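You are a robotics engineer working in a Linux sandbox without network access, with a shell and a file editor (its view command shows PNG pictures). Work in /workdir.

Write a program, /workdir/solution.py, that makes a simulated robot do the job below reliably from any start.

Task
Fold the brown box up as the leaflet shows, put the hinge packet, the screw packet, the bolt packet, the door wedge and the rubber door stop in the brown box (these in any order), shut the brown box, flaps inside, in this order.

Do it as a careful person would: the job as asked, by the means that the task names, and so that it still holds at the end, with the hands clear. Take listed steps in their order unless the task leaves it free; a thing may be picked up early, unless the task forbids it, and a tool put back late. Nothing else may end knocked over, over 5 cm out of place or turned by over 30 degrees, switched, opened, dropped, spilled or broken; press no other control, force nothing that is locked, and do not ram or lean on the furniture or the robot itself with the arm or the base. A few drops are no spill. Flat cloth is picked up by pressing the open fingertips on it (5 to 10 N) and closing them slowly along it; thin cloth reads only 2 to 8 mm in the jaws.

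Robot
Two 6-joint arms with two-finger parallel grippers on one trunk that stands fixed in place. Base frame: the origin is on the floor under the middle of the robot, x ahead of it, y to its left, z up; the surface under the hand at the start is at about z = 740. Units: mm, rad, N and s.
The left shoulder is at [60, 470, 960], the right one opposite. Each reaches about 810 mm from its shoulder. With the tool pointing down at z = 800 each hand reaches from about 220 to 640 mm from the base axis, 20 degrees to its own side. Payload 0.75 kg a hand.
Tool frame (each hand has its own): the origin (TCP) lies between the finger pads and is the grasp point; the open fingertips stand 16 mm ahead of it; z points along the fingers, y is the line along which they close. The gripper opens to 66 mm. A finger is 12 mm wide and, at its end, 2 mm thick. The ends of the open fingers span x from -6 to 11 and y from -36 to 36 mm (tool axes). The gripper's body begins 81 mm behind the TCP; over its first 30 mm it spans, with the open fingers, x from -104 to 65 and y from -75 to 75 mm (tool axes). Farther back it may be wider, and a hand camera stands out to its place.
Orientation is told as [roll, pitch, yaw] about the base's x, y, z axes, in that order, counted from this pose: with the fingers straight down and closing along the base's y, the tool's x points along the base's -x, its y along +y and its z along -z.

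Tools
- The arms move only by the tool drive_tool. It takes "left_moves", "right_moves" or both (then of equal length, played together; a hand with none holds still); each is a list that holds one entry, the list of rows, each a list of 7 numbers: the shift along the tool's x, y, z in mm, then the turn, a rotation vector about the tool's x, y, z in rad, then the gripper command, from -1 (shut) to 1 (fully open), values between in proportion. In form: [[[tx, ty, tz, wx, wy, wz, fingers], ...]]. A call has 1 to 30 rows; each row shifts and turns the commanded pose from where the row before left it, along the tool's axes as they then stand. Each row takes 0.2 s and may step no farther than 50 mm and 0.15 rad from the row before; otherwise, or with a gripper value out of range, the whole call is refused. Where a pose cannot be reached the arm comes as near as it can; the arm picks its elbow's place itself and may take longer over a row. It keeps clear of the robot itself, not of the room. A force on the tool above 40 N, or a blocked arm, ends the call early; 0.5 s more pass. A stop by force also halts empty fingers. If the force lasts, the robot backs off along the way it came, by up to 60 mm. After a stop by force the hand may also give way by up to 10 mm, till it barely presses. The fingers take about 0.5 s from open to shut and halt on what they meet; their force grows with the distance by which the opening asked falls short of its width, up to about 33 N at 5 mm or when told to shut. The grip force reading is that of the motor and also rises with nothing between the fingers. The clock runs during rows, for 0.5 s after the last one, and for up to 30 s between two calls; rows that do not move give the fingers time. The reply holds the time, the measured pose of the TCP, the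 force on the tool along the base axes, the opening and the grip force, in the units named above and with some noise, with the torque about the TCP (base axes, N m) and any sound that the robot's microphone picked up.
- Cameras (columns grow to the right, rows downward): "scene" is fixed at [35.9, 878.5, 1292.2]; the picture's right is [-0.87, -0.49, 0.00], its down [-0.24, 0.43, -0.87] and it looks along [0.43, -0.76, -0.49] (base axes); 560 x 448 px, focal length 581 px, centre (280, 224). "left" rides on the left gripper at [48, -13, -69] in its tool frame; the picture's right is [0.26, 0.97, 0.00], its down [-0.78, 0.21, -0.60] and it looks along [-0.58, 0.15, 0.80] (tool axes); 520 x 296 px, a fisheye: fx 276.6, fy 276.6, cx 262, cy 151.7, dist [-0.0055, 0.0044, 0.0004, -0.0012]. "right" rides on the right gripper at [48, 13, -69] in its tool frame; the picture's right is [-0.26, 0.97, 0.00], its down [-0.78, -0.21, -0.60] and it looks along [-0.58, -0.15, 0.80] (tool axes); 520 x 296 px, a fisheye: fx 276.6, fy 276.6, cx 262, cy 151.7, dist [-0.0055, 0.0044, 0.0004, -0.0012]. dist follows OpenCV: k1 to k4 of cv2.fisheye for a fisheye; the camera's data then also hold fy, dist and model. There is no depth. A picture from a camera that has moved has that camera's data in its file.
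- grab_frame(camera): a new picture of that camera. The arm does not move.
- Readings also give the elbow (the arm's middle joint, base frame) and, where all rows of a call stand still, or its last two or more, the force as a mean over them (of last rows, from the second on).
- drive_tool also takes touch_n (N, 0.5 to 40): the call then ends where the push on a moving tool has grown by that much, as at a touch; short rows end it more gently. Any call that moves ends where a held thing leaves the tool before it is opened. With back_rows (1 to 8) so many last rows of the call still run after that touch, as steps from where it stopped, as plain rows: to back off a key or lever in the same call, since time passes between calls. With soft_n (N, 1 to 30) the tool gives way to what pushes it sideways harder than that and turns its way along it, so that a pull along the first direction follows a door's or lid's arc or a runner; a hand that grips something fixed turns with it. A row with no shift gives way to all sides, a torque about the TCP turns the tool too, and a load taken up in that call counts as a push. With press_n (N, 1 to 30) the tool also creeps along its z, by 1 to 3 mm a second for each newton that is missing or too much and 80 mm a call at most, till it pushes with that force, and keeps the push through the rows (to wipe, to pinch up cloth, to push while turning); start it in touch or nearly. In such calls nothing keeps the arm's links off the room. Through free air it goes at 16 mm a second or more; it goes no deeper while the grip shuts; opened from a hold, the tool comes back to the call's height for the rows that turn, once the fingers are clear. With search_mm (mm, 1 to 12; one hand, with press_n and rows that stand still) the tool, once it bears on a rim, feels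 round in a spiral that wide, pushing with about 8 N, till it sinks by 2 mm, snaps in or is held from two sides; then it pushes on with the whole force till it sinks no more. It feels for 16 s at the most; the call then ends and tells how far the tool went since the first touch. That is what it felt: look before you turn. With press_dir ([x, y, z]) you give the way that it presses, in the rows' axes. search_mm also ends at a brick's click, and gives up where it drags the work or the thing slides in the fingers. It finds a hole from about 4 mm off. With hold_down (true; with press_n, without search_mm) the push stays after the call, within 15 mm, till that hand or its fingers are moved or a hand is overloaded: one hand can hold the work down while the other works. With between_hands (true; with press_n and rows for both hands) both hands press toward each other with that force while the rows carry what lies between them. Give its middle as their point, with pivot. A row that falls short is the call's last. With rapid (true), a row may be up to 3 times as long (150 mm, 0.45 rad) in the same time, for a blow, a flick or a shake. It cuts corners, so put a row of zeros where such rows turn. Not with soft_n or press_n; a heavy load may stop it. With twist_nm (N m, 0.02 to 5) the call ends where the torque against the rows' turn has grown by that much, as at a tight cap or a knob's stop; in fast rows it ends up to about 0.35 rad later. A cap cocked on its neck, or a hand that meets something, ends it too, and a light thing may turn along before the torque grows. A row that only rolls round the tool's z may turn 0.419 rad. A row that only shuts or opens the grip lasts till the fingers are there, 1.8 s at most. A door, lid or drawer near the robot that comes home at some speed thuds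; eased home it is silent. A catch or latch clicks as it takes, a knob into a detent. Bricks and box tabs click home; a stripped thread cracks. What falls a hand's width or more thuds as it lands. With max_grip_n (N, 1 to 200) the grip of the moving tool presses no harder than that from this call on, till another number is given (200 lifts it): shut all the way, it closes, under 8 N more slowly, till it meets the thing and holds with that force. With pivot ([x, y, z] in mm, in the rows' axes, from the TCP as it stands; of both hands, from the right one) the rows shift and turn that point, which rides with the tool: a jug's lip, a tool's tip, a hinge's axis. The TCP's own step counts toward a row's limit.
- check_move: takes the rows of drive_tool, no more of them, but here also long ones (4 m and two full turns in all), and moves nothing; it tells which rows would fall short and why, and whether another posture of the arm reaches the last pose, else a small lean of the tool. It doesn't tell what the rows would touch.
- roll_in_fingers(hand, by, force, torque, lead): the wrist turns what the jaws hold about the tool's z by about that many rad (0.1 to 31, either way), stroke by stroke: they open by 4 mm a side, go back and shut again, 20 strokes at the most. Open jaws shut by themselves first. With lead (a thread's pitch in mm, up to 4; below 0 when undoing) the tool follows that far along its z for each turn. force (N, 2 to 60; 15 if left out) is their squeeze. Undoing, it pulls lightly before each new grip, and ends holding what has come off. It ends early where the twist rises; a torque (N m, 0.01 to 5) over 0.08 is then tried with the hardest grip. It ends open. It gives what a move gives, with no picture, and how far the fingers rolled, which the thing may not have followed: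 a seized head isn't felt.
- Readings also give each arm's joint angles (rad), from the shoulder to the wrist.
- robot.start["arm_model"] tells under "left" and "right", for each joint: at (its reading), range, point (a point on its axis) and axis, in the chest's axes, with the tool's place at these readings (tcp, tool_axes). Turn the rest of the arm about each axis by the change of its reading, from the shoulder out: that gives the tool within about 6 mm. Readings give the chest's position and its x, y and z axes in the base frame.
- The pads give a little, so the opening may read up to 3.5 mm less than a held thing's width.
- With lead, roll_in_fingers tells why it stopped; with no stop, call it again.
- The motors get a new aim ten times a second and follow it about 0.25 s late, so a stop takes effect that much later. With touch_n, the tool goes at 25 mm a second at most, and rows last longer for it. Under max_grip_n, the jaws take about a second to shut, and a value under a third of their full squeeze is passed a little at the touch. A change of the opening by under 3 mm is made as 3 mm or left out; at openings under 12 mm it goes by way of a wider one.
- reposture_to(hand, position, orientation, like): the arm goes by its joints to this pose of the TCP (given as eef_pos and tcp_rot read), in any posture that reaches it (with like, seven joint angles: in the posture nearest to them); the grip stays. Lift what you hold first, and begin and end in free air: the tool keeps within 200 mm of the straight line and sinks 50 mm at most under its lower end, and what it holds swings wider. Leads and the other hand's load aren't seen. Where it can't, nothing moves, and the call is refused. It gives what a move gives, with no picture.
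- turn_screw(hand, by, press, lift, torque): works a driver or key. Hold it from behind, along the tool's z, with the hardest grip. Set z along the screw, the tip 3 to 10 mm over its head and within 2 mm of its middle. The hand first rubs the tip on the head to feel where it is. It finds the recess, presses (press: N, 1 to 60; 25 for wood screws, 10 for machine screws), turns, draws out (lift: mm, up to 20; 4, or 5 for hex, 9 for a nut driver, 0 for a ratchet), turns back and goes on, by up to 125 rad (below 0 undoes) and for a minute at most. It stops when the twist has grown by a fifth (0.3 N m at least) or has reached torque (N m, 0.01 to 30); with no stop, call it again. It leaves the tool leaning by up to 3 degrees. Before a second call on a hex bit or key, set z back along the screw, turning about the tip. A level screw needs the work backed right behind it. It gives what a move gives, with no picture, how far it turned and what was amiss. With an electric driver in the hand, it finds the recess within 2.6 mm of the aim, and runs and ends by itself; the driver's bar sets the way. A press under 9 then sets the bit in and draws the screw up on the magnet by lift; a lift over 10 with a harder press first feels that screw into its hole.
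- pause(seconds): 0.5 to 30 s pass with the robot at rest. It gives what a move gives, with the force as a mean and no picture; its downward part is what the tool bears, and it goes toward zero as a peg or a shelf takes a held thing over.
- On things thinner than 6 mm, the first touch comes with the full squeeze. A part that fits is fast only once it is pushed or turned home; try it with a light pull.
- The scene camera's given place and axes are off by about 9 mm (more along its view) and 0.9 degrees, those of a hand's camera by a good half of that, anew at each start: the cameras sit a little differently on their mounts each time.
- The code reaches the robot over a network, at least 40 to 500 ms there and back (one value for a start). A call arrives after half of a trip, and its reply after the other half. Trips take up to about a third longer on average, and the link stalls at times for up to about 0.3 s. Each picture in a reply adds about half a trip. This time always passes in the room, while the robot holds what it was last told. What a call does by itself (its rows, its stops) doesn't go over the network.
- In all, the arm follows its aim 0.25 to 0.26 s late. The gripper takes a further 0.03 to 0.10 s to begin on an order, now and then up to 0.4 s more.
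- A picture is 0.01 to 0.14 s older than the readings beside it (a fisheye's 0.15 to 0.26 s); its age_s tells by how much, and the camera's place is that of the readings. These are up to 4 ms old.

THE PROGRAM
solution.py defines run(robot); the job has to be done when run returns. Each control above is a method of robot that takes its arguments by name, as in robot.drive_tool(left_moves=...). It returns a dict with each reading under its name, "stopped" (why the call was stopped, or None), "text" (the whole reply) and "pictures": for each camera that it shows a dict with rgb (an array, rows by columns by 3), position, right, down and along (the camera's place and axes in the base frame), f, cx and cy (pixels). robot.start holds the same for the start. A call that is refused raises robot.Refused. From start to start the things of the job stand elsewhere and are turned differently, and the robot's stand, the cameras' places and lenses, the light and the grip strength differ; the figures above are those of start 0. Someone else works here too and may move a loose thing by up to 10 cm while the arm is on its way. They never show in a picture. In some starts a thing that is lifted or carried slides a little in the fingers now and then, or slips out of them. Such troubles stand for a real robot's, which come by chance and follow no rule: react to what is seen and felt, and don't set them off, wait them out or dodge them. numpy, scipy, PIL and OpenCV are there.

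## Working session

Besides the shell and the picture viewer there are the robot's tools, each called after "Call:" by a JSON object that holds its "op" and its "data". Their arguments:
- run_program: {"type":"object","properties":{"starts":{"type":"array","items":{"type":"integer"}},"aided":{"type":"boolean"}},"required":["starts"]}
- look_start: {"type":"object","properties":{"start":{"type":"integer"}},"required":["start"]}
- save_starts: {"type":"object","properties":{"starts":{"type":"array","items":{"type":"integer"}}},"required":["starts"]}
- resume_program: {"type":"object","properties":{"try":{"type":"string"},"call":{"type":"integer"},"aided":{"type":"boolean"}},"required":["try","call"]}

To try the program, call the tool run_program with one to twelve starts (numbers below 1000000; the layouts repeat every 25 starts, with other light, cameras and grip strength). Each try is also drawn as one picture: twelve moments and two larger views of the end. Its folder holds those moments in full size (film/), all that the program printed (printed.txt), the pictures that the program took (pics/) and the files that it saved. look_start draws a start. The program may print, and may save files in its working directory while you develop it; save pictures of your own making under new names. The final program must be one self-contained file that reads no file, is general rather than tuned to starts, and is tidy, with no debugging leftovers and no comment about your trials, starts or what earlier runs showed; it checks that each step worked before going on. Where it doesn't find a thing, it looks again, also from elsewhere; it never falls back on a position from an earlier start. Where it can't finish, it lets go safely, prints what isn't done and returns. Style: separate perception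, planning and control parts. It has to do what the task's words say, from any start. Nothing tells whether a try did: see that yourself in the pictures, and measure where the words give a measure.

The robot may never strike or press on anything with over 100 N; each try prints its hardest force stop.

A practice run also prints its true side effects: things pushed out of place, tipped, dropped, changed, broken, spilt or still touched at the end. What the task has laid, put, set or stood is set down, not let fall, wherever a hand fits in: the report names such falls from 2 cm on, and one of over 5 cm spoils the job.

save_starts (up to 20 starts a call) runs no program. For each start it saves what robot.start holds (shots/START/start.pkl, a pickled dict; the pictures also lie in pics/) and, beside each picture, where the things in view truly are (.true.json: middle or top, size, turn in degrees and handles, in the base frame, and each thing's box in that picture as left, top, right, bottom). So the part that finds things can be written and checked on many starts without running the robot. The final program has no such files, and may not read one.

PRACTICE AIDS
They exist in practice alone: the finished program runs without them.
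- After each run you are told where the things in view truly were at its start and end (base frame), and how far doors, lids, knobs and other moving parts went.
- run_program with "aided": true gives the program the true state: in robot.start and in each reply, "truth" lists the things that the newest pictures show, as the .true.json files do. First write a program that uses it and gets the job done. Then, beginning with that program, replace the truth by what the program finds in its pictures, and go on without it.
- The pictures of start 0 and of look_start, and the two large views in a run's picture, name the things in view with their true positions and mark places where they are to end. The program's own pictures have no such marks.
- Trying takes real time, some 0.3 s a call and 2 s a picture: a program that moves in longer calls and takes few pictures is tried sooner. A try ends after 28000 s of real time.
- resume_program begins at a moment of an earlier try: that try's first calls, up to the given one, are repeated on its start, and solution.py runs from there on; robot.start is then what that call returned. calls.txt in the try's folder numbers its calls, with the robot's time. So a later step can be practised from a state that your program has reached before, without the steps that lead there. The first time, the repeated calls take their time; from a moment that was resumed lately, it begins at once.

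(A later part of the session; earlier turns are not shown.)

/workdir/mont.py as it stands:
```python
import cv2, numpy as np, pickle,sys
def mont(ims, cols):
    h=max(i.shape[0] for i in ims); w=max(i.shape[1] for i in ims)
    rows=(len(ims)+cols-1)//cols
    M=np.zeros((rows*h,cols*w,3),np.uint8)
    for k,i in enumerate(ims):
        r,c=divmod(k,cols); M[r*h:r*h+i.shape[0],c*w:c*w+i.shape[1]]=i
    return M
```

```bash
cd /workdir; ls; ls dev runs; cat dev/kin.py dev/base3.py
```

```text
dev
mont.py
pics
pq.sh
pr.sh
runs
shots
show.py
solution.py
start0
v
dev:
a1.py
a2.py
a3.py
a4.py
a5.py
a6.py
base0.py
base1.py
base2.py
base3.py
e1.py
e10.py
e11.py
e12.py
e2.py
e3.py
e4.py
e5.py
e6.py
e7.py
e8.py
e9.py
fits.pkl
kin.py
lay.pkl
lay.py
outl.py
prim.py
tex.png
vis0.py

runs:
003_start0
004_start0
004_start12
004_start5
005_start12
006_start12
007_start12
008_start12
009_start12
010_start12
011_start12
012_start12
013_start12
014_start12
015_start12
016_start12
017_start12
018_start12
019_start12
020_start12
021_start12
import numpy as np
from scipy.spatial.transform import Rotation as Rot
R0=np.diag([-1.,1,-1])
def rpy2R(r): return Rot.from_euler('xyz',r).as_matrix()@R0
def R2rpy(R): return Rot.from_matrix(R@R0).as_euler('xyz')
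def Rx(a): c,s=np.cos(a),np.sin(a); return np.array([[1,0,0],[0,c,-s],[0,s,c]])
def Ry(a): c,s=np.cos(a),np.sin(a); return np.array([[c,0,s],[0,1,0],[-s,0,c]])
def Rz(a): c,s=np.cos(a),np.sin(a); return np.array([[c,-s,0],[s,c,0],[0,0,1]])
SGN={'left':-1.,'right':1.}
SH={'left':np.array([60.,470,960]),'right':np.array([60.,-470,960])}
LO=np.array([-3.054,-1.815,0.035,-3.054,-1.8326,-3.054]); HI=np.array([3.054,1.2217,3.1067,3.054,2.199,3.054])
def q6(o,h): q=o[h+'_joint angles']; return np.array([q[0],q[1],q[3],q[4],q[5],q[6]])
def fk(h,q,full=False):
    s=SGN[h]
    A=Rz(s*q[0]); B=A@Ry(q[1]); e=SH[h]+B@np.array([59.55,0,300]); C=B@Ry(q[2])
    w=e+C[:,2]*300; D=C@Rz(s*q[3]); E=D@Ry(q[4]); F=E@Rz(s*q[5]); p=w+F[:,2]*199.8
    if full: return p,F,np.array([SH[h],SH[h],e,w,w,w]),np.array([s*A[:,2],A[:,1],B[:,1],s*C[:,2],D[:,1],s*E[:,2]])
    return p,F
def jac(h,q):
    p,F,P,A=fk(h,q,True)
    return np.vstack([np.cross(A,p-P).T,A.T])
def ik(h,p,R,flip=False):
    s=SGN[h]; w=np.asarray(p)-R[:,2]*199.8-SH[h]
    az=np.arctan2(w[1],w[0]); r=np.hypot(w[0],w[1]); d=np.linalg.norm(w); a=np.hypot(59.55,300); off=np.arctan2(59.55,300)
    c=(d*d-a*a-300**2)/(2*a*300)
    if abs(c)>1: return None
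    el=np.arccos(c); q1=np.arctan2(r,w[2])-np.arctan2(300*np.sin(el),a+300*np.cos(el))-off; q2=el+off
    M=(Rz(az)@Ry(q1+q2)).T@R
    b=np.arccos(np.clip(M[2,2],-1,1)); u=np.arctan2(M[1,2],M[0,2]); v=np.arctan2(M[2,1],-M[2,0])
    if flip: b=-b; u=(u+2*np.pi)%(2*np.pi)-np.pi; v=(v+2*np.pi)%(2*np.pi)-np.pi
    return np.array([s*az,q1,q2,s*u,b,s*v])
def reach(h,p,R): return np.linalg.norm(np.asarray(p)-R[:,2]*199.8-SH[h])
import cv2, pickle, time, os, json
np.set_printoptions(precision=1,suppress=True,linewidth=200)
rad=np.radians
def pose(o,h): return np.array(o[h+'_eef_pos'],float), rpy2R(o[h+'_tcp_rot'])
def unit(v): v=np.array(v,float); return v/np.linalg.norm(v)
def frame(z,y):
    z=unit(z); y=np.array(y,float); y=unit(y-z*(y@z)); return np.array([np.cross(y,z),y,z]).T
def rot(ax,deg): return Rot.from_rotvec(unit(ax)*rad(deg)).as_matrix()
def grav(h,q):
    p,R,P,A=fk(h,q,True); e=P[2]; w=P[3]
    m=[(1.0,(P[1]+e)/2+ (e-P[1])*.2,1),(0.8,(e+w)/2,2),(0.9,w+R[:,2]*80,5)]
    t=np.zeros(6)
    for mm,c,k in m:
        for j in range(k+1): t[j]+=np.dot(np.cross((c-P[j])/1000,[0,0,-9.81*mm]),A[j])
    return t
CAL={'left':(np.radians([-1,.76,-1.33,1.87,1.21,-.15]),np.radians([0,-.06,.31,-.04,.03,0])),'right':(np.radians([-.69,-.94,-.26,3.,.07,1.92]),np.radians([0,.02,.21,1.46,.84,0]))}
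KP=np.array([76,165,200,50,42,20.]); FR=np.array([6,12,8,2,2,4])/1000; BIAS=np.array([0,-4,0,0,-3,0])/1000
class Arm:
    """goal: point p (world) of tool offset off, orientation R, force f, opening w"""
    def __init__(s,d,h):
        s.d=d; s.h=h; s.cmd=pose(d.o,h); s.w=66. if d.o[h+'_width']>62 else max(0,d.o[h+'_width']-6); s.off=np.array([0,0,16.]); s.f=np.zeros(3); s.fr=np.zeros(6); s.p,s.R=s.tip(); s.rows=[]
    def dq(s,q): return CAL[s.h][0]+CAL[s.h][1]*grav(s.h,q)
    def tip(s):
        q=ik(s.h,*pose(s.d.o,s.h)); p,R=fk(s.h,q+s.dq(q)); return p+R@s.off,R
    def btip(s): return s.d.B.T@(s.tip()[0]-s.d.c)
    def joints(s,p,R):
        q=ik(s.h,p,R); assert q is not None,(s.h,p,reach(s.h,p,R)); return q-s.dq(q)
    def best(s,p,R):
        d=s.d; return min((R,R@Rz(np.pi)),key=lambda r:abs(ik(s.h,d.c+d.B@p-d.B@r[:,2]*16,d.B@r)[5]))
    def point(s,off):
        off=np.array(off,float); s.p=s.p+s.R@(off-s.off); s.off=off; return s
    def to(s,p=None,R=None,f=None,w=None,off=None,step=35,rstep=.13,n=1,jump=False):
        d=s.d; h=s.h
        p1=s.p if p is None else d.c+d.B@np.array(p,float); R1=s.R if R is None else d.B@R; f1=s.f if f is None else d.B@np.array(f,float); w1=s.w if w is None else w; o1=s.off if off is None else np.array(off,float)
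        rv=Rot.from_matrix(s.R.T@R1).as_rotvec(); n=max(n,int(np.ceil(max(np.linalg.norm(p1-s.p)/step,np.linalg.norm(o1-s.off)/step,np.linalg.norm(rv)/rstep,np.linalg.norm(f1-s.f)/4))))
        qp=s.joints(s.p-s.R@s.off,s.R); pc,Rc=s.cmd
        for k in range(1,n+1):
            u=k/n; pt,Rt,f,o=s.p+(p1-s.p)*u,s.R@Rot.from_rotvec(rv*u).as_matrix(),s.f+(f1-s.f)*u,s.off+(o1-s.off)*u
            q=s.joints(pt-Rt@o,Rt); s.fr=np.clip(s.fr+(q-qp)*1.5,-FR,FR); qp=q; J=jac(h,q)
            tau=(J[:3].T@f+J[3:].T@np.cross(Rt@o,f))/1000
            p,R=fk(h,q+tau/KP+s.fr*.8+BIAS)
            s.rows.append([*map(float,Rc.T@(p-pc)),*map(float,Rot.from_matrix(Rc.T@R).as_rotvec()),float(np.clip((w1 if jump else s.w+(w1-s.w)*u)/33-1,-1,1))]); pc,Rc=p,R
        s.cmd=(pc,Rc); s.p,s.R,s.f,s.w,s.off=p1,R1,f1,w1,o1
        return s
    def run(s,*snap,**kw): s.d.run(*snap,**kw); return s
class Dev:
    def __init__(s,robot,c,yaw):
        s.r=robot; s.o=robot.start; s.keys=set(s.o)|{'left_mean force','right_mean force','stops so far'}; s.c=np.array([*c,740.]); s.B=Rz(rad(yaw)); s.L=Arm(s,'left'); s.R=Arm(s,'right'); s.T={}
    def run(s,*snap,**kw):
        A=[a for a in (s.L,s.R) if a.rows]; n=max(len(a.rows) for a in A)
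        for a in A: a.rows+=[[0]*6+[a.rows[-1][6]]]*(n-len(a.rows))
        for i in range(0,n,30):
            s.o=s.r.drive_tool(**{a.h+'_moves':[a.rows[i:i+30]] for a in A},**kw)
            if s.o['stopped'] or any('reach' in k for k in s.o): break
        for a in A:
            a.rows=[]
            print(a.h[0],'t',s.o['t'],s.B.T@(a.p-s.c),'at',a.btip(),'F',s.B.T@s.o[a.h+'_contact_force'],'w',s.o[a.h+'_width'],s.o[a.h+'_finger_force'],*[(k,str(v)[:150]) for k,v in s.o.items() if k not in s.keys and 'allow' not in k])
        if s.o['stopped'] or any('short' in k or 'reach' in k for k in s.o):
            print('STOP',str(s.o['stopped'])[:150]); s.snap('left','right','scene'); print('\n'*2000); raise SystemExit
        s.snap(*snap)
    def snap(s,*cs):
        for c in cs:
            r=s.r.grab_frame(camera=c); s.T.update({t['name']:t for t in r['truth']})
            print('     ',c,{t['name'][10:]:t['now'] for t in r['truth'] if abs(t.get('now',0))>1.5},[(t['centre'],t['yaw'],t['tilt']) for t in r['truth'] if t['name']=='brown box'])
    def ang(s,n): return s.T['brown box '+n]['now']
    def relocate(s):
        t=s.T['brown box']; s.c=np.array([*t['centre'][:2],740.]); s.B=Rz(rad(t['yaw']))
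def pinch(d,a,cp,out,L,th,amax,gap=4,dmax=24,S=13,F=15,tilt=0,final=False,snaps=1,z0=2.0):
    """cp: crease point (box), out: outward unit, L flap length, th rest angle"""
    out=np.array(out,float); cp=np.array(cp,float); up=np.array([0,0,1.]); ax=np.cross(out,up)
    e=L*np.cos(rad(th))+1.4*np.sin(rad(th)); dd=min(dmax,66-gap-e); w0=min(66,dd+e+gap)
    R=a.best(cp,frame(-up+np.tan(rad(tilt))*ax,out)); sg=np.sign(R[:,1]@out)
    T=lambda al:rot(ax,al)@R
    O=lambda w:[0,-w/2*sg,16]
    I=cp-out*dd+up*z0
    a.point(O(a.w)).to(I+up*70,T(-2),w=w0,off=O(w0),f=[0,0,0]).to(I+up*12).to(I,f=[0,0,-2],step=4).run()
    a.to(f=[0,0,-F]).run()
    wc=dd+e; a.to(w=max(0,wc-14),jump=True,off=O(wc),n=6).run(max_grip_n=S)
    b0=np.arctan2(L*np.sin(rad(th)),dd+L*np.cos(rad(th))); sft=L*np.sin(rad(th))
    for al in np.linspace(0,amax,snaps+1)[1:]:
        b=b0+rad(al+2); t=b+np.arcsin(dd*np.sin(b)/L); IE=np.hypot(dd+L*np.cos(t),L*np.sin(t)); w=np.sqrt(max(IE**2-sft**2,9))
        a.to(R=T(al),off=O(w),w=max(0,w-12),rstep=.05).run(a.h); print('      expect',np.degrees(t),w)
    if final:
        a.to(cp-out*3+up*z0,off=O(4),w=0,n=10).run(a.h,max_grip_n=30)
        a.to(R=T(0),f=[0,0,-5],rstep=.08).run(a.h)
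        a.to(f=[0,0,0]).to(cp-out*3+up*6).to(w=30,n=3).run(a.h)
        a.to(cp-out*3+up*70,w=66).run(a.h)
    else:
        w=min(66,d.o[a.h+'_width']+10)
        a.to(R=T(amax-22),off=O(w-5),w=w,f=[0,0,-4],rstep=.08).to(I+up*5,f=[0,0,0]).to(I+up*50,T(5),w=66,off=O(66)).run(a.h)
```

```bash
cd /workdir; cat dev/prim.py dev/e11.py; cat pr.sh pq.sh show.py
```

```text
UP=np.array([0,0,1.])
def jaw(L,d,th,al):
    t,a=rad(th),rad(al)
    if th<=90+al: return L*np.cos(t-a)+1.4*np.sin(t-a)+d*np.cos(a)-1.4*np.sin(a)
    return (1.4+d*np.sin(t)+1.4*np.cos(t))/np.sin(t-a)
def plan(L,th0,peak,amax=38,slide=42):
    d=min(L+6,61-L*np.cos(rad(th0))-1.4*np.sin(rad(th0))); stick=[]; go=[]
    top=24 if th0<7 else amax
    for al in np.arange(0,top+.1,top/8):
        th=al+np.degrees(np.arcsin(min(1,(L*np.sin(rad(th0))+d*np.sin(rad(al)))/L))); stick.append((al,th,jaw(L,d,th,al)))
        if th-al>=slide: break
    else: return d,stick,go
    end=peak if d>L-4 else min(peak,132)
    for t in np.linspace(th,end,int((end-th)/8)+2)[1:]:
        al=max(al,min(38,t-65)) if t<140 else np.interp(t,[140,178],[38,7]); go.append((al,t,jaw(L,d,t,al)))
    return d,stick,go
def tilt_for(a,p,ax,lim=585):
    d=a.d
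    for t in sorted(range(-40,41,4),key=abs):
        if all(reach(a.h,d.c+d.B@q,d.B@frame(-UP+np.tan(rad(t))*ax,np.cross(UP,ax)))<lim for q in p): return t
    raise ValueError('reach')
def crease(d,a,cp,out,L,th0,peak,F=13,z0=2.0,dbg=False):
    out=np.array(out,float); cp=np.array(cp,float); ax=np.cross(out,UP)
    dd,stick,go=plan(L,th0,peak); I=cp-out*dd+UP*z0
    tilt=tilt_for(a,[I+out*33+UP*16,I+out*33+UP*86,I-out*80+UP*0][:2],ax)
    R=a.best(cp,frame(-UP+np.tan(rad(tilt))*ax,out)); sg=np.sign(R[:,1]@out); sx=np.sign(R[:,0]@-UP) if abs(tilt)>1 else 0
    T=lambda al:rot(ax,al)@R
    O=lambda w:[5*sx,-(w/2+1)*sg,16]
    I=I-out; sn=(a.h,) if dbg else ()
    print('crease',cp,'th0',th0,'d',round(dd,1),'tilt',tilt,'stick',np.array(stick[-1]),'go',np.array(go[-1:]))
    a.point(O(a.w)).to(I+UP*70,T(-2),w=66,off=O(66),f=[0,0,0]).to(I+UP*12).to(I,f=[0,0,-2],step=4).to(f=[0,0,-F]).run()
    S=12 if th0<7 else 9
    a.to(w=stick[0][2]-10,jump=True,off=O(stick[0][2]),n=1).run(max_grip_n=S)
    for al,th,w in stick[1:]: a.to(R=T(al),off=O(w),w=w-8,rstep=.06)
    if a.rows: a.run(*sn)
    for al,th,w in go: a.to(R=T(al),off=O(w),w=max(0,w-2),rstep=.06,n=2)
    if go: a.to(n=2).run(*sn,max_grip_n=18)
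    al,th,w=(go or stick)[-1]
    if go:
        a.to(f=[0,0,-6])
        for al,th,w in go[::-1]:
            if th<135: break
            a.to(R=T(al),off=O(w),w=w,rstep=.08)
        a.to(R=T(4),off=O(w),w=w,rstep=.08).to(off=O(66),w=66,f=[0,0,-3],n=5)
    else: a.to(f=[0,0,-6]).to(R=T(max(al-14,0)),off=O(66),w=66,f=[0,0,-2],n=3)
    a.to(I+UP*5,f=[0,0,0]).to(I+UP*60,T(5)).run(a.h)
def fold(d,a,name,cp,out,L,peak,dbg=False):
    for k in range(5):
        th=d.ang(name) if 'brown box '+name in d.T else 0
        if th>0.63*(peak-17.5)-6: break
        crease(d,a,cp,out,L,th,peak,dbg=dbg); d.relocate()
def slide(d,c,yaw,F=9):
    A=((d.L,np.array([0,-50,2.5])),(d.R,np.array([0,170,2.5]))); Rs={}
    for a,p in A:
        s=np.sign(p[1]); Rs[a]=a.best(p,frame([0,-s*.25,-1],[1,0,0])); a.point([0,0,16]).to(p+UP*80,Rs[a],w=66).to(p+UP*14).to(p+UP*1.5,step=4).to(f=[0,0,-F])
    d.run()
    c1=np.array([*c,740.]); dy=(rad(yaw)-np.arctan2(d.B[1,0],d.B[0,0])+np.pi)%(2*np.pi)-np.pi; n=int(max(np.linalg.norm(c1-d.c),abs(dy)*200)/10)+1; dc=(c1-d.c)/n
    for k in range(n):
        old={a:a.p for a,p in A}; d.c=d.c+dc; d.B=Rz(dy/n)@d.B
        for a,p in A: a.to(p+UP*1.5,Rs[a],f=d.B.T@(unit(d.c+d.B@(p+UP*1.5)-old[a])*F*.4)-UP*F)
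    for a,p in A: a.to(f=[0,0,-F]).to(f=[0,0,0]).to(p+UP*8).to(p+UP*120)
    d.run('left'); d.relocate()
def park(a):
    s=-SGN[a.h]; d=a.d; a.point([0,0,16]).to(d.B.T@(np.array([330,s*330,900])-d.c),d.B.T@a.R if False else a.best(d.B.T@(np.array([330,s*330,900])-d.c),d.B.T@frame([0,0,-1],[1,0,0])),f=[0,0,0])
def run(robot):
    d=Dev(robot,(431.3,67.2),-177.77); a=d.L; b=d.R
    slide(d,(412,70),180); park(b); d.run()
    fold(d,a,'right side',[106.55,-40,0],[1,0,0],48.2,130)
    slide(d,(375,85),182); park(b); d.run()
    fold(d,a,'left side',[-106.55,-60,0],[-1,0,0],48.2,130,dbg=True)
    slide(d,(400,50),180);park(a); d.run('scene','right')
    fold(d,b,'right lid wing',[102,230,0],[1,0,0],40.3,172,dbg=True)
    fold(d,b,'left lid wing',[-102,240,0],[-1,0,0],40.3,172,dbg=True)
    fold(d,b,'lid flap',[0,282.7,0],[0,1,0],39.3,172,dbg=True)
    park(b); d.run('scene')
    print('\n'*2000)
#!/bin/bash
d=$(ls -d /workdir/runs/*${1}* | tail -1); echo $d; grep -v '^$' $d/printed.txt | cut -c1-${2:-220} | sed 's/ goal / /; s/w 66.0//'
#!/bin/bash
/workdir/pr.sh "$1" 260 | awk '/^[lr] t/{last=$0; next} {if(last!=""){print substr(last,1,(last ~ /stopped|reach/)?260:100)}; last=""; print}' | sed "s/'//g"
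import sys,glob,os
from mont import *
# show.py [run] [first:last] [cols] [scale]
runs=sorted(glob.glob('/workdir/runs/*')); R=runs[-1] if len(sys.argv)<2 or sys.argv[1]=='-' else [r for r in runs if sys.argv[1] in r][-1]
fs=sorted(glob.glob(R+'/pics/*.png'),key=lambda f:(int(os.path.basename(f).split('_')[0]),f))
if len(sys.argv)>2: fs=eval('fs['+sys.argv[2]+']') if ':' in sys.argv[2] else [f for f in fs if any(k in os.path.basename(f) for k in sys.argv[2].split(','))]
cols=int(sys.argv[3]) if len(sys.argv)>3 else 4; sc=float(sys.argv[4]) if len(sys.argv)>4 else 1
ims=[]
for f in fs:
    im=cv2.imread(f)
    if 'scene' in f: im=im[120:416,20:540] if not os.environ.get('FULL') else im
    else: im=im[::-1,::-1]
    im=cv2.resize(((im/255.)**.8*255).astype(np.uint8),None,fx=sc,fy=sc,interpolation=cv2.INTER_CUBIC if sc>1 else cv2.INTER_AREA); cv2.putText(im,os.path.basename(f)[:-4],(5,18),0,.55,(0,255,255),2); ims.append(im)
cv2.imwrite('/workdir/v/a.png',mont(ims,cols)); print(R,len(fs))
```

```bash
cd /workdir; cat dev/e12.py; ./pq.sh 021 | head -120; python3 show.py 021 -8: 4 0.9
```

```text
def run(robot):
    d=Dev(robot,(0,0),0); a=d.L
    def rows_to(cmd,p,R):
        pc,Rc=cmd; return [*map(float,Rc.T@(p-pc)),*map(float,Rot.from_matrix(Rc.T@R).as_rotvec()),1.]
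    for nm,R in (('y=+x',frame([0,0,-1],[1,0,0])),('y=-x',frame([0,0,-1],[-1,0,0])),('y=+y',frame([0,0,-1],[0,1,0]))):
        for y in (0,110,220,330):
            p0=np.array([330,y,900.]); P=[np.array([x,y,742.]) for x in range(330,190,-5)]
            rows=[rows_to(a.cmd,p0,R)]; c=(p0,R)
            for p in P: rows.append(rows_to(c,p,R)); c=(p,R)
            r=robot.check_move(left_moves=[rows]); v=str(r.get('left hand would fall short'))
            print(nm,y,v[:230])
    a.to([330,110,120],frame([0,0,-1],[1,0,0])).run()
    print(a.cmd[0],d.o['left_eef_pos'],R2rpy(a.cmd[1])*1000,d.o['left_tcp_rot'])
    r=robot.reposture_to(hand='left',position=[350,150,880],orientation=[0,0,1.2]); print(r['text'])
    r=robot.drive_tool(left_moves=[[[0,0,0,0,0,0,1]]*3]); print(r['t'],r['left_eef_pos'],r['left_tcp_rot'])
    r=robot.reposture_to(hand='left',position=[300,110,860],orientation=[0,0,1.57]); print(r['t'],r['left_eef_pos'],r['left_tcp_rot'])
    r=robot.reposture_to(hand='left',position=[300,110,860],orientation=[0,0,1.57]); print(r['t'],r['left_eef_pos'],r['left_tcp_rot'])
    r=robot.drive_tool(left_moves=[[[0,-40,0,0,0,0,1]]*1+[[0,0,30,0,0,0,1]]*3]); print(r['t'],r['left_eef_pos'],r['left_tcp_rot'])
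    r=robot.drive_tool(left_moves=[[[0,20,0,0,0,0,1]]*7+[[0,0,-30,0,0,0,1]]*3]); print(r['text'])
    print('\n'*2000)
/workdir/runs/021_start12
r t 8.1 [  0.  170.  122.5] at [  2.5 168.4 118.6] F [ 0.2  0.9 -3.4]  0.0
      left {} [([416.0, 69.0, 742.0], -179.0, 0)]
r t 10.7 [ 93.  397.4 160. ] at [ 94.5 393.4 161.3] F [-3.7 -2.7 -0.2]  0.0
crease [106.5 -40.    0. ] th0 0 d 12.8 tilt 0 stick [24.  30.2 59.2] go []
l t 20.2 [ 92.8 -40.   62. ] at [ 89.  -41.3  62.9] F [-3.9  6.1 -2.1]  0.2
      left {right side: 11.6} [([419.0, 67.0, 741.0], -178.0, 0)]
crease [106.5 -40.    0. ] th0 11.6 d 13.5 tilt 0 stick [38.  59.9 55. ] go []
l t 30.8 [ 92. -40.  62.] at [ 91.3 -40.2  61.8] F [-4.   6.  -2.8] w 65.8 0.0
      left {right side: 30.3} [([422.0, 66.0, 741.0], -178.0, 0)]
crease [106.5 -40.    0. ] th0 30.3 d 18.7 tilt 0 stick [28.5 72.1 51.6] go [[ 38.  130.   14.8]]
l t 47.1 [ 86.9 -40.   62. ] at [ 87.4 -41.4  60.8] F [ 0.9 -0.2 -3.7]  0.1
      left {right side: 72.5} [([431.0, 66.0, 742.0], -179.0, 0)]
r t 55.2 [  0.  170.  122.5] at [  1.3 169.5 121.6] F [ 0.7  0.3 -3.1]  0.1
      left {right side: 72.1} [([390.0, 82.0, 742.0], -178.0, 0)]
r t 57.8 [ 74.3 409.7 160. ] at [ 73.6 404.6 162. ] F [-5.3 -2.9 -1.2]  0.1
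crease [-106.5  -60.     0. ] th0 0 d 12.8 tilt 0 stick [24.  30.2 59.2] go []
l t 65.0 [-92.8 -60.    2. ] at [-95.3 -61.3   0.9] F [-6.8  5.7 12.3] w 55.2 7.3
      left {left side: 31.8} [([392.0, 82.0, 741.0], -178.0, 0)]
l t 67.6 [-92.8 -60.   62. ] at [-93.7 -60.6  57.4] F [ 0.   0.6 -2.7] w 65.1 0.1
      left {left side: 10.5} [([389.0, 81.0, 742.0], -178.0, 0)]
crease [-106.5  -60.     0. ] th0 10.5 d 13.4 tilt 0 stick [38.  58.7 55.3] go []
l t 76.1 [-92.2 -60.    2. ] at [-94.1 -60.9   0. ] F [-6.4  4.7 10.2] w 46.9 2.5
      left {left side: 51.7} [([386.0, 81.0, 741.0], -176.0, 0)]
l t 78.9 [-92.2 -60.   62. ] at [-92.7 -59.   61.3] F [ 6.6 -6.   0.3]  0.0
      left {left side: 24.5} [([382.0, 80.0, 742.0], -176.0, 0)]
crease [-106.5  -60.     0. ] th0 24.5 d 16.6 tilt 0 stick [38.  76.8 50.6] go []
l t 87.6 [-89. -60.   2.] at [-89.8 -59.5  -0.2] F [-4.9  3.3 10.5] w 41.2 4.7
      left {left side: 72.4} [([378.0, 79.0, 741.0], -174.0, 0)]
l t 90.4 [-89. -60.  62.] at [-90.5 -61.   62.5] F [ 6.3 -5.5  1.1] w 65.8 0.0
      left {left side: 36.8} [([374.0, 79.0, 742.0], -174.0, 0)]
crease [-106.5  -60.     0. ] th0 36.8 d 21.6 tilt 0 stick [ 9.5 51.8 57.6] go [[ 38. 130.  17.]]
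l t 96.0 [-84. -60.   2.] at [-82.5 -60.3   0.4] F [-3.8  3.3 13.6] w 49.0 1.5
      left {left side: 55.6} [([375.0, 79.0, 741.0], -174.0, 0)]
l t 102.0 [-84. -60.   2.] at [-87.6 -59.1   1.4] F [-5.6  5.8 14.2] w 13.8 0.7
      left {left side: 120.8, right side: 71.8} [([373.0, 79.0, 741.0], -174.0, 0)]
l t 106.7 [-84. -60.  62.] at [-85.  -60.9  58.1] F [-0.6  0.6 -3.1] w 65.8 0.1
      left {left side: 65.0} [([367.0, 74.0, 742.0], -173.0, 0)]
r t 114.7 [ -0.  170.  122.5] at [  1.3 167.9 121.2] F [ 0.4 -0.6 -2.8]  0.0
      left {left side: 64.7, right side: 71.6} [([396.0, 56.0, 742.0], -179.0, 0)]
l t 117.0 [  61.2 -275.1  160. ] at [  58.  -272.8  162.2] F [-4.1  2.9 -0.6] w 65.8 0.1
      scene {} [([396.0, 56.0, 742.0], -179.0, 0)]
      right {} [([396.0, 56.0, 742.0], -179.0, 0)]
crease [102. 230.   0.] th0 0.6 d 20.7 tilt 0 stick [24.  36.7 58. ] go []
r t 124.2 [ 80.3 230.    2. ] at [ 79.  227.7   5.3] F [ 6.1  6.9 27.7] w 53.6 6.9
      right {right lid wing: 38.6, right side: 71.6} [([395.0, 56.0, 742.0], -179.0, 0)]
r t 126.8 [ 80.3 230.   62. ] at [ 79.8 225.2  62. ] F [-3.9 -3.1 -2.9] w 65.8 0.1
      right {right lid wing: 14.6, right side: 71.6} [([397.0, 57.0, 742.0], -178.0, 0)]
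crease [102. 230.   0.] th0 14.6 d 21.6 tilt 0 stick [38.  73.6 49.8] go []
r t 134.5 [ 79.4 230.    2. ] at [ 78.6 229.5   5.2] F [ 6.6  8.1 26.8] w 46.0 7.0
      right {right lid wing: 79.7, right side: 71.6} [([397.0, 57.0, 742.0], -178.0, 0)]
r t 137.3 [ 79.4 230.   62. ] at [ 80.6 228.9  62.6] F [-5.2 -4.  -1.9]  0.0
      right {right lid wing: 39.4, right side: 71.6} [([399.0, 60.0, 742.0], -178.0, 0)]
crease [102. 230.   0.] th0 39.4 d 29.0 tilt 0 stick [ 4.8 48.7 58.7] go [[ 38. 132.  22.]]
r t 142.9 [ 72. 230.   2.] at [ 68.5 228.9   6.4] F [ 2.9  3.9 21.5] w 50.6 1.4
      right {right lid wing: 59.9, right side: 71.6} [([399.0, 60.0, 742.0], -178.0, 0)]
r t 149.5 [ 72. 230.   2.] at [ 70.5 228.4   5.2] F [ 7.7  6.6 27.5] w 19.1 0.0
      right {right lid wing: 138.7} [([399.0, 60.0, 742.0], -178.0, 0)]
r t 154.1 [ 72. 230.  62.] at [ 71.4 228.5  61.8] F [-0.6 -0.6 -3.2] w 65.8 0.1
      right {right lid wing: 79.8} [([396.0, 60.0, 742.0], -179.0, 0)]
crease [102. 230.   0.] th0 79.8 d 46.3 tilt 0 stick [ 0.  79.8 54.8] go [[ 11.9 172.   19. ]]
r t 166.7 [ 54.7 230.    2. ] at [ 57.6 229.3   6.3] F [ 0.2  0.5 19.3] w 18.4 0.0
      right {right lid wing: 169.4} [([396.0, 60.0, 742.0], -179.0, 0)]
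r t 173.1 [ 54.7 230.   62. ] at [ 54.7 227.6  60.7] F [ 0.8 -0.  -3.6]  0.1
      right {right lid wing: 96.0} [([398.0, 61.0, 742.0], -179.0, 0)]
crease [-102.  240.    0.] th0 0.6 d 20.7 tilt 0 stick [24.  36.7 58. ] go []
r t 180.8 [-80.3 240.    2. ] at [-81.5 241.3   6.5] F [-3.6  0.1 18.8] w 57.5 7.6
      right {left lid wing: 41.2, right lid wing: 95.9} [([400.0, 60.0, 742.0], -179.0, 0)]
r t 183.4 [-80.3 240.   62. ] at [-79.  238.5  57.7] F [ 0.1 -0.6 -3.3]  0.0
      right {left lid wing: 16.2, right lid wing: 95.9} [([396.0, 62.0, 742.0], -179.0, 0)]
crease [-102.  240.    0.] th0 16.2 d 21.9 tilt 0 stick [38.  75.9 49.1] go []
r t 191.8 [-79.1 240.    2. ] at [-79.5 236.9   5.6] F [-5.9 -2.3 11.7] w 42.3 4.7
      right {left lid wing: 75.7, right lid wing: 95.8} [([397.0, 63.0, 742.0], -180.0, 0)]
r t 194.7 [-79.1 240.   62. ] at [-76.  238.2  63.5] F [ 7.9  5.  -0.3] w 65.8 0.1
      right {left lid wing: 38.1, right lid wing: 95.8} [([393.0, 63.0, 742.0], -180.0, 0)]
crease [-102.  240.    0.] th0 38.1 d 28.4 tilt 0 stick [ 4.8 47.2 58.9] go [[ 38.  132.   21.6]]
r t 200.4 [-72.6 240.    2. ] at [-70.1 238.2   6.3] F [-0.9  0.7 20.7] w 55.4 6.0
      right {left lid wing: 54.2, right lid wing: 95.8} [([395.0, 63.0, 742.0], -180.0, 0)]
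r t 207.5 [-72.6 240.    2. ] at [-73.4 237.4   6.3] F [-2.9  0.  17.7] w 19.6 0.0
      right {left lid wing: 136.1, right lid wing: 95.8} [([395.0, 63.0, 742.0], -180.0, 0)]
r t 212.1 [-72.6 240.   62. ] at [-70.7 237.1  59.2] F [-0.7  0.6 -3. ]  0.1
      right {left lid wing: 76.0, right lid wing: 95.8} [([389.0, 65.0, 742.0], 179.0, 0)]
crease [-102.  240.    0.] th0 76.0 d 46.3 tilt 0 stick [ 0.  76.  57.4] go [[ 11.9 172.   19. ]]
r t 225.4 [-54.7 240.    2. ] at [-55.1 236.2   6.5] F [ 3.6  2.4 21.8] w 17.5 0.1
      right {left lid wing: 171.8, right lid wing: 95.8} [([390.0, 65.0, 742.0], 179.0, 0)]
r t 231.8 [-54.7 240.   62. ] at [-51.2 239.6  62.1] F [-0.8 -0.1 -2.5]  0.0
      right {left lid wing: 97.6, right lid wing: 95.7} [([386.0, 65.0, 742.0], 178.0, 0)]
crease [  0.  282.7   0. ] th0 0.6 d 21.7 tilt 0 stick [24.  37.6 57.8] go []
r t 241.0 [ -0. 260.   2.] at [  2.7 257.7   6.4] F [ 9.8  8.8 30. ] w 57.7 11.0
      right {lid flap: 42.4, right lid wing: 95.7, left lid wing: 97.6} [([387.0, 63.0, 742.0], 178.0, 0)]
r t 243.6 [ -0. 260.  62.] at [  1.  258.2  62.1] F [-4.  -4.1 -2.2]  0.0
      right {lid flap: 17.5, right lid wing: 95.7, left lid wing: 97.6} [([388.0, 66.0, 742.0], 179.0, 0)]
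crease [  0.  282.7   0. ] th0 17.5 d 23.1 tilt 0 stick [38.  79.5 47.7] go []
r t 251.7 [  0.  258.6   2. ] at [ -0.9 259.7   6. ] F [ 8.6 11.3 29.6] w 47.1 6.6
      right {lid flap: 73.5, left lid wing: 97.6, right lid wing: 95.7} [([388.0, 64.0, 742.0], 179.0, 0)]
r t 254.5 [  0.  258.6  62. ] at [ -0.8 258.   63.3] F [-5.  -5.2 -2. ] w 65.8 0.0
      right {lid flap: 36.4, left lid wing: 97.6, right lid wing: 95.7} [([389.0, 74.0, 742.0], 179.0, 0)]
crease [  0.  282.7   0. ] th0 36.4 d 28.5 tilt 0 stick [ 9.5 55.  56.5] go [[ 38.  132.   21.7]]
r t 260.6 [ -0.  253.2   2. ] at [ -0.3 251.7   6.1] F [ 5.7  5.9 26. ] w 49.7 3.5
      right {lid flap: 60.0, left lid wing: 97.5, right lid wing: 95.7} [([389.0, 72.0, 742.0], 179.0, 0)]
r t 266.7 [ -0.  253.2   2. ] at [ -0.8 255.1   5. ] F [10.  14.6 30.3] w 18.9 0.0
      right {lid flap: 128.1, left lid wing: 97.5, right lid wing: 95.7} [([389.0, 72.0, 741.0], 179.0, 0)]
r t 271.2 [ -0.  253.2  62. ] at [  1.3 252.3  58.7] F [-0.7  0.5 -3.6] w 65.5 0.1
      right {lid flap: 70.6, left lid wing: 97.5, right lid wing: 95.7} [([390.0, 83.0, 742.0], 179.0, 0)]
crease [  0.  282.7   0. ] th0 70.6 d 45.3 tilt 0 stick [ 0.  70.6 59.7] go [[ 11.9 172.   18.6]]
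r t 283.2 [ -0.  236.4   2. ] at [  3.8 234.6   6.4] F [ 1.4 -0.4 21.9] w 16.1 0.2
      right {lid flap: 172.0, right lid wing: 95.7, left lid wing: 97.5} [([390.0, 83.0, 742.0], 179.0, 0)]
r t 289.6 [ -0.  236.4  62. ] at [  2.5 235.7  61.6] F [-0.2  0.9 -3.7]  0.1
      right {lid flap: 95.7, right lid wing: 95.7, left lid wing: 97.5} [([391.0, 87.0, 742.0], 179.0, 0)]
r t 293.2 [ 53.7 418.  160. ] at [ 54.2 417.2 160.7] F [-4.  -3.5 -0.3]  0.1
      scene {lid flap: 95.7, right lid wing: 95.7, right side: 71.2, left lid wing: 97.5} [([391.0, 87.0, 742.0], 179.0, 0)]
/workdir/runs/021_start12 8
```

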